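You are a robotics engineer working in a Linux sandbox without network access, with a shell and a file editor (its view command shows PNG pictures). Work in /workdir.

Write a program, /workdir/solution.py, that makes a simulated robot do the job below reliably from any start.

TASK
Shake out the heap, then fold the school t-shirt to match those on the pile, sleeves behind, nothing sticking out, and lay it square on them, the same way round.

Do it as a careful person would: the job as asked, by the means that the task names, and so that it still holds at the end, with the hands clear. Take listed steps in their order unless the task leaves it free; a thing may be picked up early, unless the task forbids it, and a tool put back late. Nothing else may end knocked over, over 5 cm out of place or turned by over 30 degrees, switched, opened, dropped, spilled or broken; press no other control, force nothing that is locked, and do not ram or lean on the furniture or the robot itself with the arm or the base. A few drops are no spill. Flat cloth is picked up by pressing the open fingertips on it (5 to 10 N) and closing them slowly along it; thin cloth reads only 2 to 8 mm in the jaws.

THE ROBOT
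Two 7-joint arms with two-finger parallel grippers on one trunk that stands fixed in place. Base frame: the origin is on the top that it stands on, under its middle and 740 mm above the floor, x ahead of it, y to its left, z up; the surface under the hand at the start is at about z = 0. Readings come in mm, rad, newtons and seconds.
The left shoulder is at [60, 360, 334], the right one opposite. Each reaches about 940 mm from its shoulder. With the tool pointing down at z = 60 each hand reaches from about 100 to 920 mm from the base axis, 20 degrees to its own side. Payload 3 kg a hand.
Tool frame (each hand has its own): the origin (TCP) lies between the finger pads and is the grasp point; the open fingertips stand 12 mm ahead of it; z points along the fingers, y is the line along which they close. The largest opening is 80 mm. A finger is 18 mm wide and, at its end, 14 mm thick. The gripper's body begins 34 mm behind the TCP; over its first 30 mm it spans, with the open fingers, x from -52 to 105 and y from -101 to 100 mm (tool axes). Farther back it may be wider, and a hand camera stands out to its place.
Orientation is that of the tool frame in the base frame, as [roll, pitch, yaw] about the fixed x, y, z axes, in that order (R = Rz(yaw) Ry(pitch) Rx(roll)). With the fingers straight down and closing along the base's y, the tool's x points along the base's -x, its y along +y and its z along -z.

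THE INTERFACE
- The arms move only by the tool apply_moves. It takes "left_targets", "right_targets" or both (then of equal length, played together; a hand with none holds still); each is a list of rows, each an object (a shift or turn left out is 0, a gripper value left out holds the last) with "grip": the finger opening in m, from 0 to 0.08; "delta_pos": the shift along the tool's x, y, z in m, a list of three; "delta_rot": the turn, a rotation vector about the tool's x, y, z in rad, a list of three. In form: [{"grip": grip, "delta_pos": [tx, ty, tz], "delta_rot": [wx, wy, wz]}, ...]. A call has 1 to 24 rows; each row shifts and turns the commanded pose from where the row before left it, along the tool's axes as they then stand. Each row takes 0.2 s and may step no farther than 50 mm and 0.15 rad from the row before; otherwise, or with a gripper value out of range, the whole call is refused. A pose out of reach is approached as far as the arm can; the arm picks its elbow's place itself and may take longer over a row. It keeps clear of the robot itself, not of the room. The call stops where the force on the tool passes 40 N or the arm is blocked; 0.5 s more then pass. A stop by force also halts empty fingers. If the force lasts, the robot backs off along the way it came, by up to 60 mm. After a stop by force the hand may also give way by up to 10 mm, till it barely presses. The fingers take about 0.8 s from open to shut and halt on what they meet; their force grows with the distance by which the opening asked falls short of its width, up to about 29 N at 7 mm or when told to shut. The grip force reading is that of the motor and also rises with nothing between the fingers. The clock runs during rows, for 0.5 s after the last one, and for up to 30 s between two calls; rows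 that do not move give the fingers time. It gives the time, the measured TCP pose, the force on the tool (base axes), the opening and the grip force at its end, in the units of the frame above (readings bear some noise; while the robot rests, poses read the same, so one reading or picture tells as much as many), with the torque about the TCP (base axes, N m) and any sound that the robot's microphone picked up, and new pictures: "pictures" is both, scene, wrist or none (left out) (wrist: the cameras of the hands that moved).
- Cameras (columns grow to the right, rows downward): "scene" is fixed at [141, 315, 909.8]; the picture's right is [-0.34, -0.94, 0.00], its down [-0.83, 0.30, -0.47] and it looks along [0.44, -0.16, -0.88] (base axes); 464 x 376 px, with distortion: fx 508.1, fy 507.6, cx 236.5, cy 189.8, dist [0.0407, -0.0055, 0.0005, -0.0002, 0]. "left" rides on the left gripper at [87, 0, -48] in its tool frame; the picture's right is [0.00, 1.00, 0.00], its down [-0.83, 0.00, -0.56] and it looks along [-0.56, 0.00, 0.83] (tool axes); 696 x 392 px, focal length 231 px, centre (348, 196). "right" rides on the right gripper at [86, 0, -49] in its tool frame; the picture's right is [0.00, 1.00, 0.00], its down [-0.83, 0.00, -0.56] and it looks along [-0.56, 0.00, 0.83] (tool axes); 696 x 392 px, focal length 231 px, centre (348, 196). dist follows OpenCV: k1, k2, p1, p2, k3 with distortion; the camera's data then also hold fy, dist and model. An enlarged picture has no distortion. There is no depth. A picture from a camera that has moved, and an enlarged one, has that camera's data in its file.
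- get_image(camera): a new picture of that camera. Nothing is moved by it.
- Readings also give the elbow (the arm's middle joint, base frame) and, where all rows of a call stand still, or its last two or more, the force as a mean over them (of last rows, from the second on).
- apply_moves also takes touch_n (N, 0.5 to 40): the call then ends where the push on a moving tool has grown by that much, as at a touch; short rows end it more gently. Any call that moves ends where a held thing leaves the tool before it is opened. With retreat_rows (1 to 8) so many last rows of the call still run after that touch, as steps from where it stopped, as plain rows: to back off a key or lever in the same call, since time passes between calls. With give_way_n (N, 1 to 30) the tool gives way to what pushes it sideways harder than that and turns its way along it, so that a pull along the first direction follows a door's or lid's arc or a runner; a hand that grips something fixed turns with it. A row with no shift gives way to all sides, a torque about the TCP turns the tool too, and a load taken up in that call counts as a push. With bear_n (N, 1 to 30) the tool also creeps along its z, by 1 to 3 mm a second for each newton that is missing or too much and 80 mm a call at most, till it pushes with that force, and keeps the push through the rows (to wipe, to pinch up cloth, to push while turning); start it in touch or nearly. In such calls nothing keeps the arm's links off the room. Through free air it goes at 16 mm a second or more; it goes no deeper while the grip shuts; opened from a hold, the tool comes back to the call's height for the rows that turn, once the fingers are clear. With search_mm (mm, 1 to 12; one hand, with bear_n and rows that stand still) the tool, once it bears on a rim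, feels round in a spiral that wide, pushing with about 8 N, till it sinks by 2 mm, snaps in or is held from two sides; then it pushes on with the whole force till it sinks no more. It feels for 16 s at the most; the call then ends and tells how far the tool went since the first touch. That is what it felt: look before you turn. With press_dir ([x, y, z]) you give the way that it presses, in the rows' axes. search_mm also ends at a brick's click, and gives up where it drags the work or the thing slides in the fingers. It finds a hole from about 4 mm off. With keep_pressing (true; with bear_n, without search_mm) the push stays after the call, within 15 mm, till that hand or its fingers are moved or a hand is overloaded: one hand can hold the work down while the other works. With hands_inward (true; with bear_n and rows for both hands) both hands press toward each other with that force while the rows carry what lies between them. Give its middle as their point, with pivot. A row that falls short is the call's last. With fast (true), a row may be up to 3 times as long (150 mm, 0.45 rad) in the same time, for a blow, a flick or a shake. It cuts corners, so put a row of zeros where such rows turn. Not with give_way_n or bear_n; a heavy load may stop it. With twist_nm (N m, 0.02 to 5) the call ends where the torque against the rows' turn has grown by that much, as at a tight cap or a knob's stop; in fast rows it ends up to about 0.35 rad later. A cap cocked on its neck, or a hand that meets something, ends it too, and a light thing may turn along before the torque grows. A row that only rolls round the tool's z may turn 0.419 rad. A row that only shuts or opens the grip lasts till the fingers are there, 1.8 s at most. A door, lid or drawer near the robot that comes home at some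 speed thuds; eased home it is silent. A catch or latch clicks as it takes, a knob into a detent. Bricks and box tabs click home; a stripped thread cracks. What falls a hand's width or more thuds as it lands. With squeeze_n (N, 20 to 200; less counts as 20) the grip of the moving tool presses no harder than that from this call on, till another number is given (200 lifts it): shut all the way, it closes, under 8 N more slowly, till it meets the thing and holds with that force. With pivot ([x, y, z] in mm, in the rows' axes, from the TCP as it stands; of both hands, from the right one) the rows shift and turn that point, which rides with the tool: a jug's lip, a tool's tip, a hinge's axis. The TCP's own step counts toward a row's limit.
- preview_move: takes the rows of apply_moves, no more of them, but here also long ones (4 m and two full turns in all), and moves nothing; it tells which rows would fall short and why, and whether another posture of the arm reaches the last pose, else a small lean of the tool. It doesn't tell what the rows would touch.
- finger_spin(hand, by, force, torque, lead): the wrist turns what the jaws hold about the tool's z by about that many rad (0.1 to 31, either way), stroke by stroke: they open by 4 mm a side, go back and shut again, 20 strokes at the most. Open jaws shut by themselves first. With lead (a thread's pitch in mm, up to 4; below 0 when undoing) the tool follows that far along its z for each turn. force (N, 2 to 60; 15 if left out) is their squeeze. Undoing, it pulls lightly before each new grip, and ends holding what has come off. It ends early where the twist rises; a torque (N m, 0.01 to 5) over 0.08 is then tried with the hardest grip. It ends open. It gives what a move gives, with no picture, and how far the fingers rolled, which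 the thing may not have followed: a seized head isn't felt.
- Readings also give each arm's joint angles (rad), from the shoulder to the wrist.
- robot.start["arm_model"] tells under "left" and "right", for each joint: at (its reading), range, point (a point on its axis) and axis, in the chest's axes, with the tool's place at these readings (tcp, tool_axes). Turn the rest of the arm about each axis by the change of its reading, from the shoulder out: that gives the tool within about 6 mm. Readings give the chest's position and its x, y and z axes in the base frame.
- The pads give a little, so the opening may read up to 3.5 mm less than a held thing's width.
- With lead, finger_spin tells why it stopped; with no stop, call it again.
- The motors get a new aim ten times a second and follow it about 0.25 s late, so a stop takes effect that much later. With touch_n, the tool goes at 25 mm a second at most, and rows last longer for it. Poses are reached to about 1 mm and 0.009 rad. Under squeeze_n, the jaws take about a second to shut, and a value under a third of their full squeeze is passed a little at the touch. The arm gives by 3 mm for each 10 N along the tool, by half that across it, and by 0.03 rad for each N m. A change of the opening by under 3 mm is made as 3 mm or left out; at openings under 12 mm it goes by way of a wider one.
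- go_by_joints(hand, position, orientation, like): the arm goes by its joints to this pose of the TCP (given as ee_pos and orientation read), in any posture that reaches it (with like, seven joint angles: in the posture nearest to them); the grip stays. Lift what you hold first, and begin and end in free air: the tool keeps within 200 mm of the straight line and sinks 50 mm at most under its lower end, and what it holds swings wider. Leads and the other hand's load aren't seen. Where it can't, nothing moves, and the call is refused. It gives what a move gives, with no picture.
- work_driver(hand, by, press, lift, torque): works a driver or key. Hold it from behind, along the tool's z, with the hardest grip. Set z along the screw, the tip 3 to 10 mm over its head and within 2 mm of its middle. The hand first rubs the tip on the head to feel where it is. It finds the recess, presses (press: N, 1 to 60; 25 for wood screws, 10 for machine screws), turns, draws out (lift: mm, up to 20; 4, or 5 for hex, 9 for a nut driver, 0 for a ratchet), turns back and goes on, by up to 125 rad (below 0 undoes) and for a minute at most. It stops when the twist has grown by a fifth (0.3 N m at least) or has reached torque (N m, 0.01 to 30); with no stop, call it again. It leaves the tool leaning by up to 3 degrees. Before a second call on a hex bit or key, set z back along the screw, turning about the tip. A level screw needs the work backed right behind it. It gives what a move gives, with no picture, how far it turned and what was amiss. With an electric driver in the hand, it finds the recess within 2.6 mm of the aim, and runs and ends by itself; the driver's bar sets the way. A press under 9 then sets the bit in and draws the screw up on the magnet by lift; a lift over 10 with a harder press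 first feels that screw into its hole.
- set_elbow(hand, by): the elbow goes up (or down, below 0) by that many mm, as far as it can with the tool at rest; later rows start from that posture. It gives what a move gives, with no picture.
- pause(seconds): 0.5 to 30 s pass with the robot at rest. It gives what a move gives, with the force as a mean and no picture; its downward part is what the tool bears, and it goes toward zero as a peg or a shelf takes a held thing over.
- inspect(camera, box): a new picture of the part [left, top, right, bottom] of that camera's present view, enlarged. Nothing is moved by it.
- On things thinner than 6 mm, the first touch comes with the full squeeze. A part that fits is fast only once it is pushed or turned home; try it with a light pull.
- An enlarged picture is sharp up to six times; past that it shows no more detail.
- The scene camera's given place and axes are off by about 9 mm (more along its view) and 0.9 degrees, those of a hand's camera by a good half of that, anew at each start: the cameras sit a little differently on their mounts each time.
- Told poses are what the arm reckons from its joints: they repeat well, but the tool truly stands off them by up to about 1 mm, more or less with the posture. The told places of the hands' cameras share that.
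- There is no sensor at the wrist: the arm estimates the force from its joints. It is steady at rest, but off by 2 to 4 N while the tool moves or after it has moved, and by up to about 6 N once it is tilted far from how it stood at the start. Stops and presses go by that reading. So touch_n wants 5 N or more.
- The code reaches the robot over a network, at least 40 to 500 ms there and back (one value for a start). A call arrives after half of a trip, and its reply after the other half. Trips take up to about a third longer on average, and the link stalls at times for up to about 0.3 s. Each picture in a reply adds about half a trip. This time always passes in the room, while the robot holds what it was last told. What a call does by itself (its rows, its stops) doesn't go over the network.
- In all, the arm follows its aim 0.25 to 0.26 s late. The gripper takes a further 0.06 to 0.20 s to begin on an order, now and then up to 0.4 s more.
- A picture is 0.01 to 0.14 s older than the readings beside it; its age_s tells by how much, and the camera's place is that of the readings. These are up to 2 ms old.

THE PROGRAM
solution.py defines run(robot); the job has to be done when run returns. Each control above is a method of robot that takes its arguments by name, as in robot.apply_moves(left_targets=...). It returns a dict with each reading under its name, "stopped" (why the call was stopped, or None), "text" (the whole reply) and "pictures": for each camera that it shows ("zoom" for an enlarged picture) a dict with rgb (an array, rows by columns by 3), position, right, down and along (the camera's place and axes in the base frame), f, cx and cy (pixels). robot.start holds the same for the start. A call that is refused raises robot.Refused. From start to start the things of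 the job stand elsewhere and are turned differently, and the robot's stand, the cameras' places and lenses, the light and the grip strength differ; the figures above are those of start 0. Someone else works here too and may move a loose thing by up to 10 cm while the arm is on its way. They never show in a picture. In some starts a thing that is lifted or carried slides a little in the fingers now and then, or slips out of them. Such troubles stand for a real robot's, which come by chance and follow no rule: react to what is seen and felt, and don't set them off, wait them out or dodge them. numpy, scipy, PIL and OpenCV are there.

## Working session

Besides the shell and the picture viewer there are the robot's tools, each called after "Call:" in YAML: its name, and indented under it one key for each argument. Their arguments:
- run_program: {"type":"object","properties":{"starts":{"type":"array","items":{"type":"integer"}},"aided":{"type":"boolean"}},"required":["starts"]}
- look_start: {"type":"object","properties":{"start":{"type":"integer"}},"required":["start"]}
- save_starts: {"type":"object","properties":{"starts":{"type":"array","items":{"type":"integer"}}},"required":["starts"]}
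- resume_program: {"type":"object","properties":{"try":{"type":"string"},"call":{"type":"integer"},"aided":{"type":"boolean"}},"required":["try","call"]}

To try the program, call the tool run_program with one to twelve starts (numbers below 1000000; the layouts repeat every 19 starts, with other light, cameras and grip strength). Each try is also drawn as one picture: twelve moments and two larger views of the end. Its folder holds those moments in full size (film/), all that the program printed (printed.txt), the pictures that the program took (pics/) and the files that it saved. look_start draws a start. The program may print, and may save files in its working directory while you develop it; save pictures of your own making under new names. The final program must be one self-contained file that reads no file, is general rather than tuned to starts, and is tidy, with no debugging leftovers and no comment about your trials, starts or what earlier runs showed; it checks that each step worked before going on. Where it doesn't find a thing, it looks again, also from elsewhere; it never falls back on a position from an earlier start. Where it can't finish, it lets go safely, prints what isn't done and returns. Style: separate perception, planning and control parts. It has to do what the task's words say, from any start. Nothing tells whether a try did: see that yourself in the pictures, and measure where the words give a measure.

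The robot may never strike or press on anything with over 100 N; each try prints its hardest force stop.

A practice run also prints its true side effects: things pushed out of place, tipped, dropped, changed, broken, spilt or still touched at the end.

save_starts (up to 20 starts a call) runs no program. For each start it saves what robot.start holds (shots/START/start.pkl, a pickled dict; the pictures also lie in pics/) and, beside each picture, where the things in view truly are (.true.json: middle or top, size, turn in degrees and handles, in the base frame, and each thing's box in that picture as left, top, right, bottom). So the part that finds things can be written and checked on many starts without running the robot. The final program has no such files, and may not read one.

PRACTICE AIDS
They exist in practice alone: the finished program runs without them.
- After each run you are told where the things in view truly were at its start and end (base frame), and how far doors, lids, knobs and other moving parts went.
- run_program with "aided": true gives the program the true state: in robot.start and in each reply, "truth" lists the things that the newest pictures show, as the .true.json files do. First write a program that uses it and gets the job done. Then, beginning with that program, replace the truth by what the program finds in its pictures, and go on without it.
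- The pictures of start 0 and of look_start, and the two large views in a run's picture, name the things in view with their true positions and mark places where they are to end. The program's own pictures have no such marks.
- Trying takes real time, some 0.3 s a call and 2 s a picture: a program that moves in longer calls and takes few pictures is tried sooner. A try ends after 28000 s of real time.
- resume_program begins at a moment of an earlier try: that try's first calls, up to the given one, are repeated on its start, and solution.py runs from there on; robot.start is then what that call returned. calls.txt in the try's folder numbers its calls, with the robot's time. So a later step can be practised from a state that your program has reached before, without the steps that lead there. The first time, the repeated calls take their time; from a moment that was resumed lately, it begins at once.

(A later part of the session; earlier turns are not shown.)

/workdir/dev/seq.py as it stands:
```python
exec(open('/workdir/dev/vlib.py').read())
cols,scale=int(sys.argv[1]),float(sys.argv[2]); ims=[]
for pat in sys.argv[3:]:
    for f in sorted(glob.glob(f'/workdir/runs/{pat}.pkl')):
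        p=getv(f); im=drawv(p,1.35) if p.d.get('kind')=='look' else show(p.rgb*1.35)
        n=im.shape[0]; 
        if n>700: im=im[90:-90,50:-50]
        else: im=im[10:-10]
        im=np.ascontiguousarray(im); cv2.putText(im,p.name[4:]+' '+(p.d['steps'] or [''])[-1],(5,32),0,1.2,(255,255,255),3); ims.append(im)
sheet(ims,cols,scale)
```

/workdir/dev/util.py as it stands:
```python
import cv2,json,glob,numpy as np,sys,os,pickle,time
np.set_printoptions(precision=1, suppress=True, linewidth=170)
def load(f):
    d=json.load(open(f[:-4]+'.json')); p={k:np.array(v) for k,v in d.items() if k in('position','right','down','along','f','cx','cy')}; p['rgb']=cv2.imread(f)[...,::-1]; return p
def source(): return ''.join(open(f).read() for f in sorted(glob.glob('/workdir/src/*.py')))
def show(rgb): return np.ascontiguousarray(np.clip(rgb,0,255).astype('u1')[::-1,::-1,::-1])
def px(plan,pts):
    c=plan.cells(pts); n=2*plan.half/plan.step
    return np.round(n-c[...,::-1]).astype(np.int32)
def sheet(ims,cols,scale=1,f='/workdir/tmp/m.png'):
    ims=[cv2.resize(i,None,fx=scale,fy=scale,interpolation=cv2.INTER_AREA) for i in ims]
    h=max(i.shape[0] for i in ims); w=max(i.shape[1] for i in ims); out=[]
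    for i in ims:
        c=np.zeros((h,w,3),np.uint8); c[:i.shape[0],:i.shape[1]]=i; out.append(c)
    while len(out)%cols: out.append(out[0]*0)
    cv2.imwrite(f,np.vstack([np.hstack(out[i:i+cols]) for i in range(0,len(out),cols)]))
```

```bash
cd /workdir; cat src/h_job.py; cat dev/hooks.py dev/vlib.py; grep -A12 Traceback runs/038_start2/log.txt runs/038_start13/log.txt | cut -c1-200
```

```text
# ------------------------------------------------------------------- the job

TIME_ALLOWED = 900.0    # seconds after which nothing is begun anew
SOFT_EDGE = 10.0        # a folded shirt is this much larger than it looks from above


class Job:
    """Looks before every step, and takes the step that the shirt's state calls for."""

    def __init__(self, robot):
        self.room = Room({hand: Arm(robot.start, hand) for hand in HANDS})
        self.hands = Hands(robot, self.room)
        self.where = None       # the middle of the shirt, as last seen or laid
        self.place = None       # where the hem is to lie for folding
        self.size = None        # length and width of the shirts on the pile
        self.steps = []
        self.dice = np.random.default_rng(0)

    def time_left(self):
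        return self.hands.reading["time"] < TIME_ALLOWED

    def survey(self):
        """Find the table, the pile and the heap."""
        room, pictures = self.room, []
        for azimuth in (-0.35, 0.45):
            self.hands.travel({hand: arm.at(azimuth * np.sign(arm.shoulder[1]), 360, 540, 0.5)
                               for hand, arm in room.arms.items()}, dict.fromkeys(HANDS, 80))
            pictures += [self.hands.picture(hand) for hand in HANDS]
        table = find_table(pictures)
        if table is None:
            raise Trouble("the table is not to be seen")
        plan = Map(Frame(np.zeros(2), 0.0), 1000, 3)
        views = [find_patches(picture, plan, 40, lambda points: table.distance(points) < 350) for picture in pictures]
        piles = [box for box in map(find_pile, views) if box]
        if not piles:
            raise Trouble("the pile is not to be seen")
        room.pile = min(piles, key=lambda box: box.size.prod())
        heaps = [p for view in views for p in view if p.whole and room.pile.distance(p.centre) > 60 and p.area > 15000]
        if not heaps:
            raise Trouble("the heap is not to be seen")
        heap = min(heaps, key=lambda patch: max(table.distance(patch.centre), 0) + patch.area / 1000)
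        self.where = heap.centre
        known = table.frame.local([*table.corners(), *(heap.centre + 70 * unit(table.frame.angle + np.arange(4) * np.pi / 2))])
        room.table = Box.between(table.frame, known.min(0), known.max(0))

    def view(self, point, height):
        """Look down on a point; gives the hand that looks, and its picture."""
        hand, key = plan_look(self.room, point, height, self.eyes())
        self.hands.travel({hand: key}, dict.fromkeys(HANDS, 80))
        return hand, self.hands.picture(hand)

    def eyes(self):
        """The hands, first the one on the pile's side, whose camera does the measuring."""
        return sorted(HANDS, key=lambda hand: self.room.arms[hand].radius(self.room.pile.frame.origin))

    def calibrate(self):
        """Find out how the measuring camera sits, by looking at the print on the pile from several sides."""
        hand, point, sightings = self.eyes()[0], self.room.pile.frame.origin, []
        for key in plan_sightings(self.room, hand, point):
            with contextlib.suppress(Trouble):
                self.hands.travel({hand: key})
                picture = self.hands.picture(hand)
                for patch in find_patches(picture, Map(Frame(point, 0.0), 200), PILE_TOP)[:1]:
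                    disc = patch.marks()[0]
                    if len(disc) > 1200:
                        sightings.append((picture, disc.mean(0)))
        if len(sightings) > 2:
            self.hands.mounts[hand] = fit_mount(sightings)

    def look_at_pile(self, z):
        """A close top view of the pile and of whatever touches it."""
        point = self.room.pile.frame.origin
        for attempt in range(3):
            hand, picture = self.view(point, 440 + 50 * attempt)
            patches = find_patches(picture, Map(Frame(point, 0.0), 450, 2), z)
            if patches:
                patch = min(patches, key=lambda patch: norm(patch.centre - point))
                close = self.hands.close_up(hand, picture, patch.ring, z, 80)
                patches = find_patches(close, Map(Frame(patch.centre, 0.0), 300), z)
            if patches:
                return min(patches, key=lambda patch: norm(patch.centre - point))
        raise Trouble("the pile is not to be seen")

    def measure_pile(self):
        """Find out exactly where the pile is now."""
        pile = find_packet(self.look_at_pile(PILE_TOP - 5))
        if pile is None:
            raise Trouble("the pile is covered")
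        moved = norm(pile.box.frame.origin - self.room.pile.frame.origin) > 25
        self.room.pile, self.size = pile.box, pile.box.size + SOFT_EDGE
        if moved or self.place is None:
            self.place = folding_place(self.room)

    def look(self, z=6.0):
        """A close top view of the shirt."""
        room = self.room

        def allowed(points):
            return (room.pile.distance(points) > 22) & (room.table.distance(points) < 120)

        for attempt in range(5):
            hand, picture = self.view(self.where, 440 + 30 * attempt)
            pile = find_pile(find_patches(picture, Map(room.pile.frame, 330, 2), PILE_TOP - 5))
            if pile and attempt == 0 and hand == self.eyes()[0] and norm(pile.frame.origin - room.pile.frame.origin) > 35:
                self.measure_pile()
                continue
            patches = find_patches(picture, Map(Frame(self.where, 0.0), 900, 3), z, allowed)
            if not patches:
                self.where = SWEET_SPOT + 150 * unit(attempt * 2.1)
                continue
            off, self.where = norm(patches[0].centre - self.where), patches[0].centre
            if off < 110 and patches[0].whole or attempt > 2:
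                close = self.hands.close_up(hand, picture, patches[0].ring, z)
                patches = find_patches(close, Map(Frame(self.where, 0.0), 380), z, allowed)
                if patches:
                    return patches[0]
        raise Trouble("the shirt is not to be seen")

    # Opening the shirt out

    def shake_out(self, patch, toward=-1):
        """Lift the shirt by one end, shake it out and trail it down on the table."""
        points = np.r_[patch.ring[find_tips(patch)], patch.ring[::40]]
        merit = norm(points - patch.centre) + self.dice.uniform(0, min(40 * self.steps.count("shake"), 150), len(points))
        plans = (plan_trail(self.room, edge_grip(point, inward(patch, point)), toward) for point in points[np.argsort(-merit)][:12])
        plan = next(filter(None, plans), None)
        if plan is None:
            raise Trouble("the shirt lies out of reach")
        (hand, keys), = plan[1].items()
        self.steps.append("shake")
        self.hands.pinch(plan[1])
        self.hands.carry({hand: keys[3:5]})
        self.hands.shake([hand], [0, 0, -110], 3)
        self.hands.carry({hand: keys[5:6]})
        self.hands.carry({hand: keys[6:7]})
        self.where = (keys[5, :2] + keys[6, :2]) / 2
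        self.hands.let_go([hand])

    def lay(self, ways, frame):
        self.hands.carry({hand: keys[-4:-3] for hand, keys in ways.items()})
        self.hands.carry({hand: keys[-3:-1] for hand, keys in ways.items()})
        self.where = frame.world([-190, 0])
        self.hands.let_go(HANDS)

    def spread(self, action, frame):
        """Hang the shirt from two points, pull it taut and lay it out."""
        self.hands.pinch(action)
        self.hands.carry({hand: keys[3:7] for hand, keys in action.items()})
        width = self.hands.stretch(570) - 28
        self.lay(plan_lay(self.room, self.hands.poses(), frame, width, DROP_SPREAD), frame)

    def lay_flat(self, action, frame):
        """Hang the shirt from its hem and lay it out."""
        self.hands.pinch(action)
        self.hands.carry({hand: keys[3:7] for hand, keys in action.items()})
        self.lay(action, frame)

    def open_out(self, patch, shirt):
        """Take the best step that brings the shirt nearer to lying flat."""
        def spread_plan(points):
            return plan_spread(self.room, [edge_grip(point, inward(patch, point)) for point in points])

        sleeves, ends = find_sleeves(patch), farthest_pair(patch)
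        choices = [("hem", shirt is not None, lambda: plan_flat(self.room, shirt, self.place), self.lay_flat),
                   ("sleeves", sleeves is not None, lambda: spread_plan(sleeves), self.spread),
                   ("ends", norm(ends[0] - ends[1]) > 435, lambda: spread_plan(ends), self.spread)]
        for name, suits, planner, step in choices:
            patience = 4 if name == "hem" else 3
            if suits and self.steps and self.steps[-patience:] != [name] * patience and (plan := planner()):
                self.steps.append(name)
                return step(*plan)
        return self.shake_out(patch)

    # Folding

    def turn_over(self, plan, step=45.0):
        """Carry the cloth over a fold."""
        if plan is None:
            raise Trouble("no room for the fold")
        self.hands.pinch(plan[1])
        self.hands.carry({hand: keys[3:-1] for hand, keys in plan[1].items()}, step)
        self.hands.let_go(plan[1])

    def side_fold(self, shirt, side, line):
        back = 20 - min(shirt.corner(side)[0], 0)
        corner = (-back, side * max(shirt.reach(side, back + 6), abs(shirt.corner(side)[1])))
        return plan_side_fold(self.room, shirt.hem, side, corner, shirt.sleeve(side), line)

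    def fold(self, shirt):
        """Fold the flat shirt into a packet; gives None if there is no room for that where it lies."""
        half, skew = self.size[1] / 2 - 5, np.array([0, 0.7 * shirt.neck()])
        plans = {side: self.side_fold(shirt, side, half + side * skew) for side in SIDES}
        if not all(plans.values()) or not plan_half_fold(self.room, shirt.hem, shirt.length, self.size[0]):
            return None
        self.steps.append("fold")
        first = max(SIDES, key=lambda side: abs(shirt.sleeve(side)[1]))
        self.turn_over(plans[first])
        shirt = Shirt(self.look(), shirt.hem, shirt.width)
        edge = shirt.reach(first, np.linspace(35, shirt.length - 70, 10))
        if not half - 25 < edge.min() < edge.max() < half + 30:
            raise Trouble("the first side did not fold straight")
        line = self.size[1] - 5 - np.array([edge[:3].mean(), edge[-4:].mean()])
        self.turn_over(self.side_fold(shirt, -first, np.clip(line, half - 12, half + 12)))
        strip = find_strip(self.look(12), shirt.hem)
        if abs(strip.width - self.size[1]) > 25 or np.abs(strip.outline[:, 1]).max() > strip.width / 2 + 20:
            raise Trouble("the sides did not fold straight")
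        self.turn_over(plan_half_fold(self.room, strip.hem, strip.length, self.size[0]))
        self.where = strip.hem.world([-110, 0])
        return True

    # Laying it on the pile

    def stack(self, packet):
        """Draw the packet onto the pile; gives what is amiss with it there."""
        plan = plan_tow(self.room, packet.box)
        if plan is None:
            raise Trouble("no clear way onto the pile")
        (hand, keys), = plan[1].items()
        self.steps.append("stack")
        self.hands.pinch(plan[1], 8.0)
        self.hands.carry({hand: keys[3:-1]}, 25)
        self.hands.let_go([hand], 50)
        top = find_packet(self.look_at_pile(PILE_TOP + 12))
        return top.faults(self.size) if top else ["not folded"]

    def step(self):
        """Look and take one step; gives the list of faults once the shirt is on the pile."""
        folded = self.steps[-1:] in (["fold"], ["stack"])
        if folded:
            self.measure_pile()
        patch = self.look(18 if folded else 6)
        packet = find_packet(patch) if folded else None
        if packet and not (packet.faults(self.size) and self.time_left()):
            return self.stack(packet)
        shirt = find_shirt(patch)
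        if not (self.steps and shirt and shirt.is_flat() and shirt.face() < 0 and self.fold(shirt)):
            self.open_out(patch, shirt)
        return None

    def work(self):
        self.survey()
        self.calibrate()
        self.measure_pile()
        mishaps = 0
        while mishaps < 12 and (self.time_left() or self.steps[-1:] == ["fold"]):
            try:
                faults = self.step()
                if faults is not None:
                    return faults
            except Trouble as trouble:
                print("Looking again:", trouble)
                mishaps += 1
                self.hands.set_down()
        return ["the shirt is not folded and on the pile"]


def run(robot):
    job = Job(robot)
    try:
        faults = job.work()
    except Trouble as trouble:
        faults = [str(trouble)]
    with contextlib.suppress(Trouble):
        job.hands.set_down()
        job.hands.travel({})
    print("Not done: " + ", ".join(faults) if faults else "Done: the shirt lies folded on the pile.")


# dev hooks
import builtins, pickle, time, traceback, os
np.set_printoptions(precision=1, suppress=True, linewidth=200)
T0=time.time()
def log(*a):
    with open('log.txt','a') as f: builtins.print(*a,file=f)
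class Spy:
    def __init__(s,robot): s.r=robot; s.start=robot.start; s.Refused=robot.Refused; s.n=0; s.truth={}; s.note(robot.start)
    def note(s,r):
        for t in r.get('truth') or []:
            k=t['name']
            if k.startswith('folded'): k+=' top' if t['centre'][2]>30 else ' low'
            s.truth['shirt' if 'own_corners' in t else k]=t
    def __getattr__(s,name):
        def f(**kw):
            r=getattr(s.r,name)(**kw); s.n+=1; s.note(r)
            if name not in('get_image','inspect'):
                hs=[h for h in HANDS if h+'_targets' in kw or kw.get('hand')==h]
                log(f"#{s.n} {name[:5]} {[k for k in kw if 'targets' not in k and k not in('position','orientation','like')] or ''} t={r['time']:.0f}/{time.time()-T0:.0f}",*[f"{h[0]}:{np.round(r[h+'_ee_pos']).astype(int)} F{np.round(r[h+'_wrist_force']).astype(int)} w{r[h+'_grip_width']} q{np.round(r[h+'_joint angles'],1) if abs(r[h+'_joint angles'][2])>0.9 or 'approach' in r['text'] else ''}" for h in hs],(r['stopped'] or '')[:150],*[l[:200] for l in r['text'].split('\n') if 'approach' in l])
            return r
        return f
def keep(name,patch,spy,**more):
    pickle.dump(dict(origin=patch.plan.frame.origin,half=patch.plan.half,step=patch.plan.step,rgb=np.clip(patch.rgb,0,255).astype('u1'),mask=np.packbits(patch.mask),truth=dict(spy.truth),call=spy.n,**more),open(name+'.pkl','wb'))
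def resumed(robot,k=16):
    if 'arm_model' not in robot.start:
        st=pickle.load(open(f'/workdir/shots/{k}/start.pkl','rb'))
        for key in ('arm_model','chest axes','chest position'): robot.start[key]=st[key]
    return Spy(robot)
def shirt(spy):
    t=spy.truth.get('shirt')
    if t: log('   shirt',t['own_corners'],'neck',t['neck'],'open',t['lies_open'],'top',t['top_z'],'c',t['centre'],[(k[-3:],v['centre'][:2],v.get('turn')) for k,v in spy.truth.items() if k.startswith('folded')])
def snap(name,picture,centre,half,z,step=1.0):
    rgb,_=Map(Frame(np.array(centre,float),0.0),half,step).draw(picture,z); cv2.imwrite(name+'.png',np.clip(rgb,0,255).astype('u1')[::-1,::-1,::-1])
def variant():
    k=0
    while True:
        try: os.mkdir(f'/workdir/tmp/var{k}'); log('VARIANT',k); return k
        except FileExistsError: k+=1
exec(open('/workdir/dev/util.py').read()); exec(source())
def getv(f):
    d=pickle.load(open(f,'rb')); n=d['rgb'].shape[0]
    p=Patch(Map(Frame(d['origin'],0.0),d['half'],d['step']),d['rgb'].astype('f4'),np.unpackbits(d['mask'])[:n*n].reshape(n,n).astype(bool),True)
    p.d=d; p.C=np.array(d['truth']['shirt']['own_corners'],float) if 'shirt' in d.get('truth',{}) else None; p.name=f.split('runs/')[-1].replace('_start','_').replace('.pkl',''); return p
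def drawv(p,gain=1.4,crop=(60,60)):
    im=show(p.rgb*gain)
    if p.C is not None:
        for k,c in enumerate(p.C):
            q=px(p.plan,c[:2]); cv2.circle(im,tuple(map(int,q)),5,(0,0,255),-1); cv2.putText(im,['H0','H1','S2','S3'][k],(int(q[0])+8,int(q[1])),0,0.7,(0,255,255),2)
    return im
def trim(im,p,a=(110,60),text=''):
    im=np.ascontiguousarray(im[a[0]:-a[0],a[1]:-a[1]]); cv2.putText(im,p.name+' '+text,(5,22),0,0.75,(255,255,255),2); return im
def roomof(p,k=16):
    st=pickle.load(open(f'/workdir/shots/{k}/start.pkl','rb')); room=Room({h:Arm(st,h) for h in HANDS}); r=p.d['room']
    room.table=Box(Frame(r[0],r[1]),r[2]); room.pile=Box(Frame(r[3],r[4]),r[5]); return room
runs/038_start2/log.txt:Traceback (most recent call last):
runs/038_start2/log.txt-  File "solution.py", line 1477, in run
runs/038_start2/log.txt-    try: (globals().get('main') or _run)(spy)
runs/038_start2/log.txt-         ~~~~~~~~~~~~~~~~~~~~~~~~~~~~~~~^^^^^
runs/038_start2/log.txt-  File "solution.py", line 1516, in main
runs/038_start2/log.txt-    p,s=to_T(job,-1 if V%2 else 1)
runs/038_start2/log.txt-    ^^^
runs/038_start2/log.txt-TypeError: cannot unpack non-iterable NoneType object
runs/038_start2/log.txt-
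runs/038_start2/log.txt-END
--
runs/038_start13/log.txt:Traceback (most recent call last):
runs/038_start13/log.txt-  File "solution.py", line 1477, in run
runs/038_start13/log.txt-    try: (globals().get('main') or _run)(spy)
runs/038_start13/log.txt-         ~~~~~~~~~~~~~~~~~~~~~~~~~~~~~~~^^^^^
runs/038_start13/log.txt-  File "solution.py", line 1516, in main
runs/038_start13/log.txt-    p,s=to_T(job,-1 if V%2 else 1)
runs/038_start13/log.txt-    ^^^
runs/038_start13/log.txt-TypeError: cannot unpack non-iterable NoneType object
runs/038_start13/log.txt-
runs/038_start13/log.txt-END
```

```bash
cd /workdir; python3 dev/seq.py 7 0.38 '038_start12/v0[2-9]' '038_start3/v0[2-9]' '038_start4/v0[2-9]' '038_start9/v0[2-9]' && cp tmp/m.png tmp/m1.png; python3 dev/seq.py 7 0.38 '038_start0/v0[2-9]' '038_start5/v0[2-9]' '038_start6/v0[2-9]' '038_start7/v0[2-9]' '038_start8/v0[2-9]' '038_start10/v0[2-9]' '038_start2/v0[1-9]' '038_start13/v0[1-9]' && cp tmp/m.png tmp/m2.png
```

```text
(no output)
```

View /workdir/tmp/m1.png

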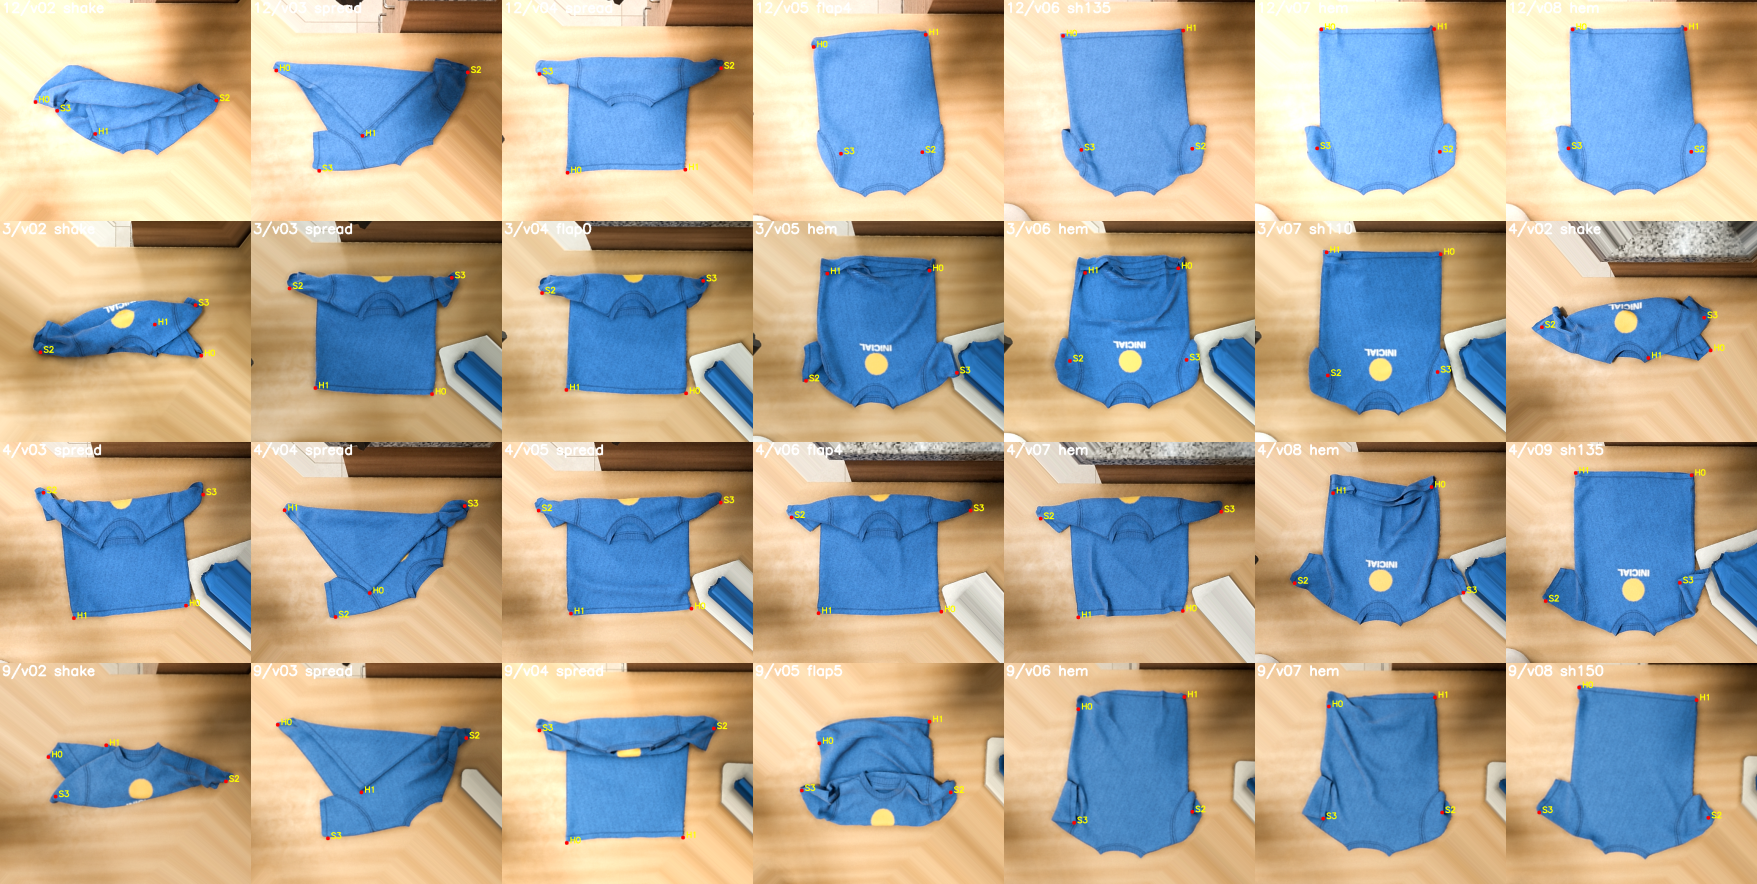

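View /workdir/tmp/m2.png

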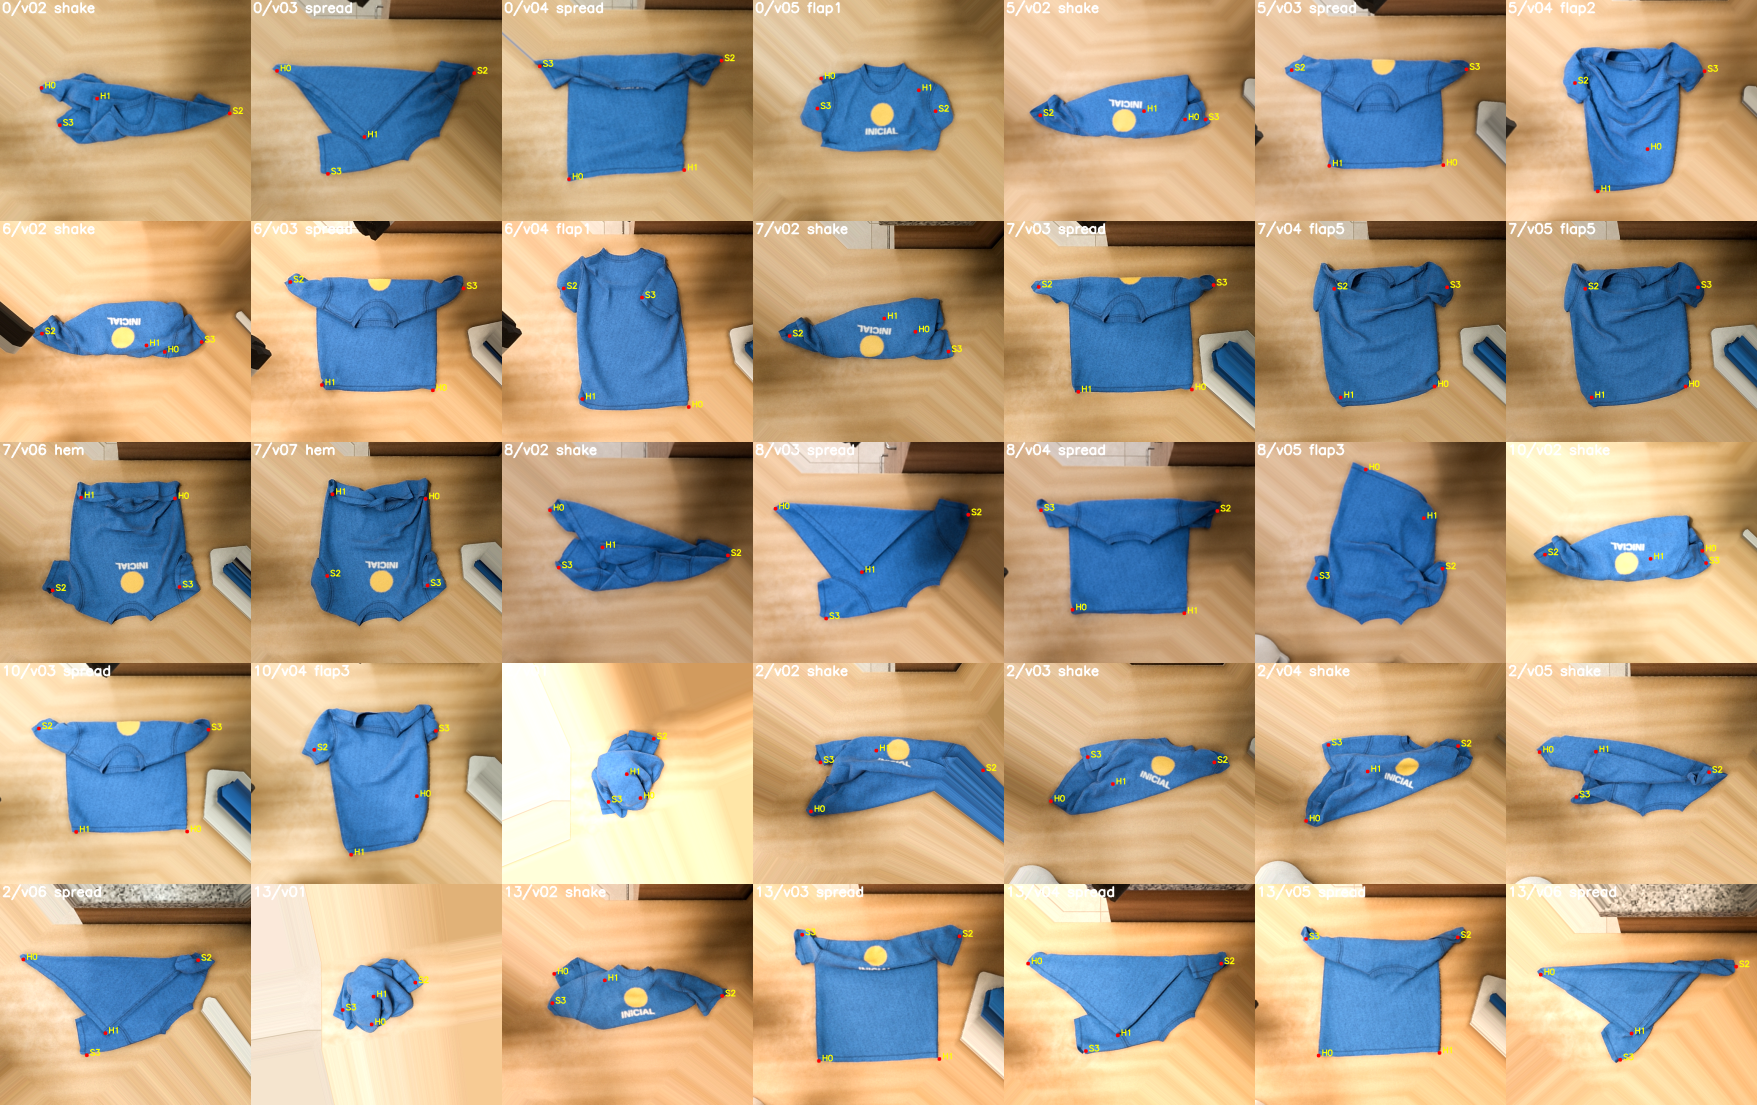

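```bash
cd /workdir; sed -n 1,75p runs/038_start2/log.txt | cut -c1-230; echo; grep -n -A14 "HANG hem" runs/038_start4/log.txt | head -34 | cut -c1-200; cat tmp/t4.py
```

```text
VARIANT 5
#1 apply  t=3/2 l:[397 236 540] F[ 1 -3 -2] w80.0 q r:[ 398 -236  540] F[1 2 0] w80.0 q 
#4 apply  t=6/8 l:[384 517 539] F[ 1 -5 -3] w80.0 q r:[ 383 -517  541] F[1 4 1] w80.0 q 
#7 apply  t=10/16 l:[352 605 421] F[-1 -4  1] w80.0 q r:[ 395 -296  250] F[1 2 1] w80.0 q 
#9 apply  t=13/19 l:[350 605 420] F[ 1 -2  2] w80.0 q r:[ 350 -143  389] F[-1  1  0] w80.0 q 
#11 apply  t=15/22 l:[350 606 420] F[ 1 -3  1] w80.0 q r:[ 366 -301  439] F[0 3 1] w80.0 q 
#13 apply  t=18/25 l:[350 605 420] F[ 0 -2  1] w80.0 q r:[ 410 -451  401] F[0 2 1] w80.0 q 
#15 apply  t=21/28 l:[350 605 420] F[-1 -2  1] w80.0 q r:[ 473 -280  420] F[ 1  0 -1] w80.0 q 
MOUNT [-12.   -1.2  -7.2   3.3   2.8  -2.7]
#17 apply  t=25/34 l:[351 605 420] F[-1 -2  2] w80.0 q r:[ 355 -302  440] F[-1  2  1] w80.0 q 
LOOK v00 look_at_pile(45,) call 19 t=25 after [] area 36057
   shirt [[340.0, 465.0, 1.0], [403.0, 501.0, 1.0], [496.0, 430.0, 1.0], [330.0, 549.0, 1.0]] neck [497.0, 514.0, 5.0] open 0.2 top 111.0 c [411.0, 501.0, 32.0] [('top', [316.0, -311.0], None), ('low', [314.0, -310.0], None)]
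   PACKET [ 313.6 -307.1] -12.9 [212.2 176. ] excess 5 disc [-13.1   1.6] fill 0.97 False
#20 apply  t=29/38 l:[438 511 440] F[-1 -5 -3] w80.0 q r:[ 352 -604  418] F[-1  2  1] w80.0 q 
LOOK v01 look() call 22 t=29 after [] area 29310
   shirt [[340.0, 465.0, 1.0], [403.0, 501.0, 1.0], [496.0, 430.0, 1.0], [330.0, 549.0, 1.0]] neck [497.0, 514.0, 5.0] open 0.2 top 111.0 c [411.0, 501.0, 32.0] [('top', [316.0, -311.0], None), ('low', [314.0, -310.0], None)]
#23 apply  t=36/47 l:[497 425 263] F[ 2 -3  0] w40.0 q r:[ 351 -606  421] F[ 1  1 -1] w80.0 q 
#24 apply  t=37/48 l:[497 424 131] F[ 1 -3  0] w40.0 q[ 0.8  0.1 -0.9  2.6  0.2  0.5 -2.7] r:[ 351 -606  421] F[2 2 2] w80.0 q 
#25 apply  t=38/53 l:[497 426  20] F[-2 -4  0] w40.0 q 
#26 apply ['bear_n'] t=41/70 l:[484 439  15] F[ 4 -4  6] w2.9 q 
#27 apply  t=44/92 l:[401 208 568] F[-2 -3 -1] w2.7 q 
#28 apply ['fast'] t=47/104 l:[401 207 568] F[-1 -2 -1] w2.7 q 
#29 apply  t=49/115 l:[400 414 550] F[ 1 -4  1] w2.7 q 
#30 apply  t=53/146 l:[ 401 -137   29] F[ 0 -2  0] w2.9 q 
#31 apply  t=54/153 l:[ 402 -137   28] F[-1 -1 -1] w35.8 q 
#32 apply  t=55/160 l:[ 402 -138  131] F[ 0 -1  1] w35.8 q 
#33 apply  t=61/167 l:[416 549 413] F[ 0 -2  1] w80.0 q r:[499  60 440] F[0 2 1] w80.0 q 
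#34 apply  t=62/169 l:[347 605 420] F[ 0 -3  0] w80.0 q r:[426 172 443] F[0 1 1] w80.0 q 
#36 apply  t=64/172 l:[351 605 420] F[-2 -3  0] w80.0 q r:[419 161 470] F[0 2 0] w80.0 q 
#38 apply  t=65/174 l:[350 605 420] F[ 0 -3  0] w80.0 q r:[419 157 499] F[0 3 0] w80.0 q 
#40 apply  t=66/176 l:[351 605 421] F[ 0 -3  0] w80.0 q r:[423 163 530] F[-1  0 -1] w80.0 q 
LOOK v02 look() call 42 t=66 after ['shake'] area 58513
   shirt [[296.0, 327.0, 2.0], [456.0, 155.0, 6.0], [404.0, -126.0, 12.0], [425.0, 302.0, 6.0]] neck [423.0, 49.0, 2.0] open 0.47 top 52.0 c [402.0, 119.0, 12.0] [('top', [316.0, -311.0], None), ('low', [314.0, -310.0], None)]
   plan_spread 0.3s None
#43 apply  t=73/184 l:[513  34 378] F[0 0 0] w40.0 q r:[ 424 -549  432] F[0 2 1] w80.0 q 
#44 apply  t=76/186 l:[463 -68 131] F[ 2 -3  1] w40.0 q r:[ 350 -604  417] F[1 2 2] w80.0 q 
#45 apply  t=77/190 l:[464 -69  21] F[ 1 -3  1] w40.0 q 
#46 apply ['bear_n'] t=79/207 l:[458 -51  17] F[ 1 -6  5] w3.8 q 
#47 apply  t=83/234 l:[401 207 568] F[ 0 -3  1] w3.8 q 
#48 apply ['fast'] t=85/249 l:[402 207 568] F[-1 -1  2] w3.8 q 
#49 apply  t=88/262 l:[399 413 549] F[ 1 -2  0] w3.8 q 
#50 apply  t=93/315 l:[ 397 -136   28] F[-1 -3  1] w3.4 q 
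#51 apply  t=94/321 l:[ 397 -135   27] F[-2 -4  0] w36.5 q 
#52 apply  t=95/327 l:[ 398 -136  130] F[ 2 -4 -1] w36.5 q 
#53 apply  t=101/331 l:[352 604 424] F[ 0 -4  1] w80.0 q r:[425 171 437] F[1 2 0] w80.0 q 
#55 apply  t=103/334 l:[350 605 420] F[ 1 -3  2] w80.0 q r:[398 141 470] F[1 2 1] w80.0 q 
LOOK v03 look() call 57 t=103 after ['shake'] area 57156
   shirt [[304.0, 309.0, 9.0], [349.0, 146.0, 2.0], [406.0, -121.0, 1.0], [420.0, 212.0, 8.0]] neck [411.0, -31.0, 2.0] open 0.41 top 48.0 c [384.0, 69.0, 13.0] [('top', [316.0, -311.0], None), ('low', [314.0, -310.0], None)]
   plan_spread 0.2s None
#58 apply  t=110/340 l:[ 396 -153  127] F[ 0 -2 -2] w40.0 q r:[ 353 -605  419] F[ 1  3 -1] w80.0 q 
#59 apply  t=111/352 l:[ 398 -155   22] F[ 0 -3  3] w40.0 q 
#60 apply ['bear_n'] t=114/378 l:[ 403 -137   20] F[ 1 -3  7] w3.7 q 
#61 apply  t=117/404 l:[400 208 567] F[ 0 -3  1] w3.5 q 
#62 apply ['fast'] t=120/417 l:[400 208 568] F[-2 -3  0] w3.5 q 
#63 apply  t=121/426 l:[399 414 549] F[ 0 -2  0] w3.5 q 
#64 apply  t=125/455 l:[ 397 -136   29] F[ 0 -1  0] w3.7 q 
#65 apply  t=126/460 l:[ 397 -136   29] F[ 1 -1  0] w35.7 q 
#66 apply  t=128/465 l:[ 397 -136  130] F[ 0 -3 -1] w35.7 q 
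#67 apply  t=133/469 l:[352 604 421] F[ 0 -2  0] w80.0 q r:[426 172 441] F[1 2 0] w80.0 q 
#69 apply  t=134/471 l:[351 605 420] F[-1 -2  1] w80.0 q r:[386 136 470] F[0 2 1] w80.0 q 
LOOK v04 look() call 71 t=134 after ['shake'] area 63274
   shirt [[240.0, 288.0, 2.0], [370.0, 126.0, 2.0], [437.0, -112.0, 16.0], [440.0, 229.0, 1.0]] neck [430.0, -30.0, 10.0] open 0.45 top 46.0 c [366.0, 75.0, 13.0] [('top', [316.0, -311.0], None), ('low', [314.0, -310.0], None)]
   plan_spread 0.3s None
#72 apply  t=141/477 l:[ 432 -120  369] F[ 1 -2  1] w40.0 q[ 1.9  0.3 -1.1  1.8  0.3  1.3 -1.6] r:[ 357 -596  423] F[ 0  2 -1] w80.0 q 
#73 apply  t=142/479 l:[ 421 -136  129] F[ 0 -3  1] w40.0 q r:[ 347 -605  422] F[-1  1  0] w80.0 q 
#74 apply  t=144/481 l:[ 419 -137   21] F[-1 -2  3] w40.0 q 
#75 apply ['bear_n'] t=146/497 l:[ 405 -123   17] F[ 2 -3  8] w3.0 q 
#76 apply  t=150/519 l:[399 205 569] F[ 3 -2  0] w2.7 q 
#77 apply ['fast'] t=152/532 l:[399 205 569] F[-1 -1  0] w2.7 q 
#78 apply  t=154/542 l:[401 414 551] F[ 0 -3  0] w2.7 q 
#79 apply  t=159/568 l:[ 398 -137   29] F[ 1 -3  1] w2.7 q 
#80 apply  t=161/576 l:[ 398 -138   30] F[ 0 -3  0] w35.7 q 
#81 apply  t=163/579 l:[ 397 -136  130] F[ 1 -3  1] w35.7 q 
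#82 apply  t=169/585 l:[354 604 419] F[ 0 -4  1] w80.0 q r:[423 172 439] F[0 1 0] w80.0 q 
#84 apply  t=171/588 l:[350 606 419] F[ 0 -2  0] w80.0 q r:[432 140 470] F[0 2 0] w80.0 q 

88:HANG hem Frame(origin=array([584.8,  30. ]), angle=0.0) 272.8091849980293 True
89-#85 apply  t=171/598 l:[334 183 130] F[0 0 1] w40.0 q r:[ 328 -127  130] F[0 2 0] w39.8 q 
90-#86 apply  t=173/600 l:[336 183  20] F[-1  0  2] w40.0 q r:[ 328 -127   21] F[-2  2  1] w39.8 q 
91-#87 apply ['bear_n'] t=175/610 l:[337 162  15] F[-2  2  5] w0.0 q r:[ 340 -110   15] F[-3 -1  6] w2.8 q 
92-#88 apply  t=176/615 l:[337 162  15] F[-1  2  4] w39.8 q 
93-#89 apply  t=178/621 l:[335 162 129] F[ 0 -1 -1] w40.0 q 
94-#90 apply  t=179/625 l:[337 175  21] F[-1  0  2] w40.0 q 
95-#91 apply ['bear_n'] t=181/635 l:[337 155  14] F[0 3 7] w0.2 q 
96-TROUBLE no cloth between the fingers
97-#92 apply  t=182/638 l:[337 155  16] F[0 0 3] w0.2 q r:[ 340 -110   15] F[0 2 6] w2.8 q 
98-#93 apply  t=184/646 l:[338 154  14] F[0 2 9] w49.7 q r:[ 340 -110   16] F[0 2 2] w49.9 q 
99-#94 apply  t=186/649 l:[337 155 127] F[ 0 -1 -2] w49.9 q r:[ 339 -110  127] F[0 2 0] w49.9 q 
100-#95 apply  t=189/652 l:[349 604 422] F[-1  0  0] w80.0 q r:[511  55 439] F[0 3 0] w80.0 q 
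101-LOOK v07 look() call 97 t=189 after ['hem'] area 100671
102-   shirt [[331.0, -116.0, 2.0], [314.0, 159.0, 2.0], [574.0, 258.0, 15.0], [592.0, -217.0, 3.0]] neck [522.0, 20.0, 6.0] open 0.69 top 27.0 c [516.0, 21.0, 6.0] [('top', [300.0, -290.0], None), ('
--
104:HANG hem Frame(origin=array([584.8,  30. ]), angle=0.0) 237.33929351742458 True
105-#98 apply  t=194/657 l:[333 156 130] F[0 0 1] w40.0 q r:[ 338 -118  131] F[0 1 2] w40.0 q 
106-#99 apply  t=196/659 l:[333 156  21] F[0 0 0] w40.0 q r:[ 338 -117   21] F[-1  3  0] w40.0 q 
107-#100 apply ['bear_n'] t=198/669 l:[335 136  16] F[0 3 7] w3.9 q r:[ 348 -100   15] F[-2 -1  7] w2.8 q 
108-#101 apply  t=201/681 l:[289 148 483] F[-1  0  0] w3.7 q r:[287 -88 482] F[-1  2 -2] w2.8 q 
109-#103 apply  t=203/689 l:[120 149 461] F[1 0 0] w3.7 q r:[119 -89 461] F[2 2 0] w2.8 q 
110-#104 apply  t=207/702 l:[584 150  24] F[0 1 1] w3.9 q r:[584 -87  22] F[-2  1  2] w2.8 q 
111-#105 apply  t=208/707 l:[584 150  24] F[0 1 0] w35.9 q r:[584 -87  22] F[-2  1  1] w35.6 q 
112-#106 apply  t=210/713 l:[584 150 131] F[ 1  0 -2] w35.9 q r:[583 -86 130] F[-1  1 -1] w35.6 q 
113-#107 apply  t=214/716 l:[350 607 417] F[ 1 -1  0] w80.0 q r:[420  62 439] F[0 2 2] w80.0 q 
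114-LOOK v08 look() call 109 t=214 after ['hem'] area 119537
115-   shirt [[573.0, -94.0, 23.0], [557.0, 165.0, 17.0], [320.0, 266.0, 1.0], [295.0, -178.0, 18.0]] neck [219.0, 39.0, 2.0] open 0.8 top 38.0 c [407.0, 34.0, 6.0] [('top', [300.0, -290.0], None), ('
116-   SHIRT hem [587.7  28.3] -0.07 w 298 L 378 face 1 flat True neck -11 sleeves [-273.8  231.5] [-281.4 -221.4]
117-HANG sh135 Frame(origin=array([214.8,  30. ]), angle=3.141592653589793) 248.19811194348995 True
118-#110 apply  t=221/726 l:[267 180 131] F[-1  0  1] w40.0 q r:[250 -79 130] F[1 2 1] w40.0 q 
exec(open('/workdir/dev/vlib.py').read())
import re,sys
def getroom(k):
    l=[l for l in open(f'/workdir/runs/025_start{k}/log.txt') if 'ROOM' in l][0]
    n=[float(x) for x in re.findall(r'-?\d+\.\d*',l.replace('float64',''))]; C=np.array(n[:8]).reshape(4,2)
    st=pickle.load(open(f'/workdir/shots/{k}/start.pkl','rb')); room=Room({h:Arm(st,h) for h in HANDS})
    room.table=Box(Frame(C.mean(0),heading(C[0]-C[1])),np.array([norm(C[0]-C[1]),norm(C[1]-C[2])])); room.pile=Box(Frame(np.array(n[8:10]),n[10]),np.array(n[11:13]))
    return room
def ideal(hem,face):
    class S(Shirt):
        def __post_init__(s):
            pts=np.array([(0,157),(-255,157),(-245,205),(-320,240),(-430,60),(-430,-60),(-320,-240),(-245,-205),(-255,-157),(0,-157),(0,157)],float)
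            s.outline=np.concatenate([np.linspace(a,b,100) for a,b in zip(pts,pts[1:])]); s.length=430
        def face(s): return face
    return S(None,hem,314)
if __name__=='__main__':
  for k in (0,2,3,4,5,6,7,8,9,10,12,13):
    room=getroom(k); t=time.time()
    try: P=folding_place(room)
    except Trouble as e: print(k,e); continue
    out=f"{k} place {P.origin} {P.angle:.2f} free {room.free(P.world(FLAT_OUTLINE)).min():.0f} t{time.time()-t:.1f}"
    sf=[plan_side_fold(room,P,s,(-20,s*156),(-310,s*230),(90,90)) for s in SIDES]; hf=plan_half_fold(room,P,425,220)
    out+=f" folds {[round(x[0]) for x in sf+[hf]]} half {hf[1]['left'][3][:2]}->{hf[1]['left'][-2][:2]}"
    end=(hf[1]['left'][-2][:2]+hf[1]['right'][-2][:2])/2
    tw=plan_tow(room,Box(Frame(end+unit(P.angle)*(55-110),P.angle),np.array([220,190.])))
    out+=f" tow {tw and (round(tw[0]),list(tw[1]),room.arms[list(tw[1])[0]].eased(list(tw[1].values())[0][-2]))}"
    t=time.time(); pf=plan_flat(room,ideal(P,1),P); out+=f" turn {pf and (pf[1].origin,round(pf[1].angle,2))} {time.time()-t:.1f}s"
    pf=plan_flat(room,ideal(P,-1),P); out+=f" relay {pf and (pf[1].origin,)}"
    print(out.replace('array','').replace('np.float64',''),flush=True)
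```

```bash
cd /workdir; for k in 0 3 4 5 6 7 8 9 10 12 13; do grep -m1 -A2 "look_at_pile" runs/038_start$k/log.txt | grep -E "PACKET|shirt" | sed -E 's/.*(\[\(.*)/\1/' | cut -c1-150; done; grep -h -B1 "SHIRT" runs/038_start{12,9,3}/log.txt | grep -v "^--" | sed -E 's/ c \[.*//' | cut -c1-210 | tail -30
```

```text
[('top', [316.0, -461.0], None), ('low', [315.0, -463.0], None)]
   PACKET [ 312.9 -459. ] -8.5 [213.6 177.4] excess 4 disc [-13.3   1.5] fill 0.96 False
[('top', [287.0, -308.0], None), ('low', [285.0, -301.0], None)]
   PACKET [ 286.6 -309.4] 16.8 [212.6 177.2] excess 4 disc [-14.1   1.6] fill 0.96 False
[('top', [300.0, -291.0], None), ('low', [298.0, -286.0], None)]
   PACKET [ 297.9 -291.4] 19.7 [214.5 177.9] excess 4 disc [-14.    1.5] fill 0.96 False
[('top', [342.0, -382.0], None), ('low', [340.0, -383.0], None)]
   PACKET [ 342.7 -380.5] -3.4 [212.6 176.7] excess 4 disc [-13.6   1.2] fill 0.96 False
[('top', [353.0, -395.0], None), ('low', [352.0, -386.0], None)]
   PACKET [ 350.8 -396.5] 13.2 [211.3 174.7] excess 4 disc [-13.    1.4] fill 0.96 False
[('top', [307.0, -320.0], None), ('low', [307.0, -313.0], None)]
   PACKET [ 306.7 -317.9] 6.9 [213.1 176.9] excess 4 disc [-13.5   1.5] fill 0.96 False
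[('top', [306.0, -486.0], None), ('low', [303.0, -486.0], None)]
   PACKET [ 304.8 -488.6] 25.9 [213.8 178.2] excess 5 disc [-13.7   1.4] fill 0.96 False
[('top', [337.0, -365.0], None), ('low', [335.0, -364.0], None)]
   PACKET [ 335.8 -365.9] -1.2 [214.6 178.4] excess 4 disc [-13.3   1.8] fill 0.96 False
[('top', [323.0, -324.0], None), ('low', [321.0, -324.0], None)]
   PACKET [ 322. -321.] -3.1 [212.2 175.6] excess 4 disc [-13.    1.9] fill 0.96 False
[('top', [302.0, -493.0], None), ('low', [301.0, -494.0], None)]
   PACKET [ 300.6 -490.8] -9.3 [213.9 177.1] excess 5 disc [-13.2   1.5] fill 0.97 False
[('top', [300.0, -346.0], None), ('low', [298.0, -344.0], None)]
   PACKET [ 299.  -345.4] -14.2 [211.5 176.2] excess 4 disc [-13.7   1.9] fill 0.97 False
   shirt [[279.0, 164.0, 2.0], [287.0, -146.0, 13.0], [554.0, -240.0, 6.0], [539.0, 238.0, 11.0]] neck [465.0, -5.0, 6.0] open 0.69 top 25.0
   SHIRT hem [287.2   8.3] 3.13 w 310 L 297 face 0 flat False neck 0 sleeves [-287.6  249.1] [-273.1 -240.7]
   shirt [[578.0, 207.0, 2.0], [610.0, -88.0, 2.0], [301.0, -79.0, 1.0], [297.0, 135.0, 1.0]] neck [195.0, 17.0, 2.0] open 0.86 top 29.0
   SHIRT hem [616.4  57.2] 0.09 w 308 L 434 face -1 flat False neck 2 sleeves [-325.1  155. ] [-375.  -154.4]
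   shirt [[576.0, 208.0, 2.0], [590.0, -108.0, 10.0], [279.0, -132.0, 1.0], [276.0, 160.0, 7.0]] neck [161.0, 18.0, 2.0] open 0.89 top 29.0
   SHIRT hem [586.9  51. ] 0.05 w 313 L 433 face -1 flat False neck -10 sleeves [-320.8  163.9] [-357.6 -188.8]
   shirt [[592.0, 180.0, 3.0], [593.0, -117.0, 13.0], [270.0, -132.0, 1.0], [279.0, 191.0, 1.0]] neck [166.0, 14.0, 2.0] open 0.93 top 32.0
   SHIRT hem [594.   30.5] 0.02 w 313 L 435 face -1 flat True neck -7 sleeves [-336.2  187. ] [-360.7 -193.4]
   shirt [[592.0, 180.0, 3.0], [593.0, -117.0, 13.0], [270.0, -132.0, 1.0], [279.0, 191.0, 1.0]] neck [166.0, 14.0, 2.0] open 0.93 top 32.0
   SHIRT hem [593.8  30.9] 0.02 w 313 L 436 face -1 flat True neck -6 sleeves [-335.8  187.5] [-359.5 -194. ]
   shirt [[267.0, 159.0, 6.0], [281.0, -147.0, 3.0], [568.0, -228.0, 7.0], [563.0, 231.0, 11.0]] neck [505.0, -10.0, 20.0] open 0.73 top 47.0
   SHIRT hem [280.8   2. ] -3.13 w 313 L 320 face -1 flat False neck 0 sleeves [-298.4  247.1] [-304.4 -231.6]
   shirt [[462.0, 190.0, 2.0], [519.0, -100.0, 12.0], [333.0, -156.0, 8.0], [338.0, 236.0, 14.0]] neck [369.0, 22.0, 16.0] open 0.6 top 44.0
   SHIRT hem [527.9  48.3] 0.07 w 297 L 292 face 0 flat False neck 0 sleeves [-221.6  189.1] [-230.5 -201.5]
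   shirt [[613.0, 161.0, 2.0], [645.0, -118.0, 12.0], [343.0, -139.0, 8.0], [314.0, 172.0, 15.0]] neck [236.0, 48.0, 2.0] open 0.87 top 33.0
   SHIRT hem [659.3  24.2] -0.00 w 301 L 436 face -1 flat False neck 24 sleeves [-337.2  204.2] [-335.  -183.1]
   shirt [[623.0, 166.0, 2.0], [647.0, -113.0, 13.0], [344.0, -132.0, 8.0], [328.0, 181.0, 13.0]] neck [245.0, 58.0, 2.0] open 0.83 top 31.0
   SHIRT hem [654.2  29.6] 0.01 w 296 L 424 face -1 flat True neck 0 sleeves [-310.3  207.5] [-330.3 -178.9]
   shirt [[657.0, 182.0, 4.0], [624.0, -127.0, 12.0], [314.0, -158.0, 9.0], [328.0, 287.0, 8.0]] neck [219.0, 58.0, 2.0] open 0.96 top 21.0
   SHIRT hem [647.7  23. ] -0.09 w 315 L 436 face -1 flat True neck -3 sleeves [-336.4  238.5] [-330.8 -221.7]
   shirt [[265.0, -143.0, 2.0], [281.0, 164.0, 2.0], [543.0, 232.0, 16.0], [571.0, -195.0, 6.0]] neck [473.0, -7.0, 6.0] open 0.7 top 28.0
   SHIRT hem [267.2   7.9] 3.12 w 315 L 323 face 0 flat False neck 0 sleeves [-311.6  209.3] [-289.6 -236.8]
   shirt [[289.0, -153.0, 2.0], [298.0, 162.0, 2.0], [553.0, 226.0, 15.0], [585.0, -198.0, 5.0]] neck [494.0, -8.0, 6.0] open 0.7 top 28.0
   SHIRT hem [289.4   5.9] 3.11 w 312 L 314 face 0 flat False neck 0 sleeves [-310.2  204.7] [-288.3 -232.4]
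   shirt [[573.0, -99.0, 18.0], [565.0, 170.0, 13.0], [283.0, 226.0, 9.0], [304.0, -171.0, 19.0]] neck [221.0, 45.0, 2.0] open 0.83 top 28.0
   SHIRT hem [607.7  38.5] -0.01 w 309 L 397 face 1 flat True neck 6 sleeves [-324.7  193.1] [-307.6 -217.5]
   shirt [[572.0, -93.0, 26.0], [560.0, 152.0, 15.0], [328.0, 192.0, 1.0], [331.0, -115.0, 7.0]] neck [213.0, 36.0, 2.0] open 0.81 top 34.0
   SHIRT hem [603.   36.5] 0.02 w 306 L 399 face 1 flat True neck 8 sleeves [-322.3  189.5] [-330.  -172.3]
   shirt [[607.0, -126.0, 9.0], [612.0, 174.0, 12.0], [288.0, 171.0, 1.0], [297.0, -118.0, 11.0]] neck [193.0, 35.0, 2.0] open 0.89 top 30.0
   SHIRT hem [613.1  28.8] -0.02 w 316 L 428 face 1 flat True neck -1 sleeves [-365.6  179.7] [-358.5 -175.3]
```

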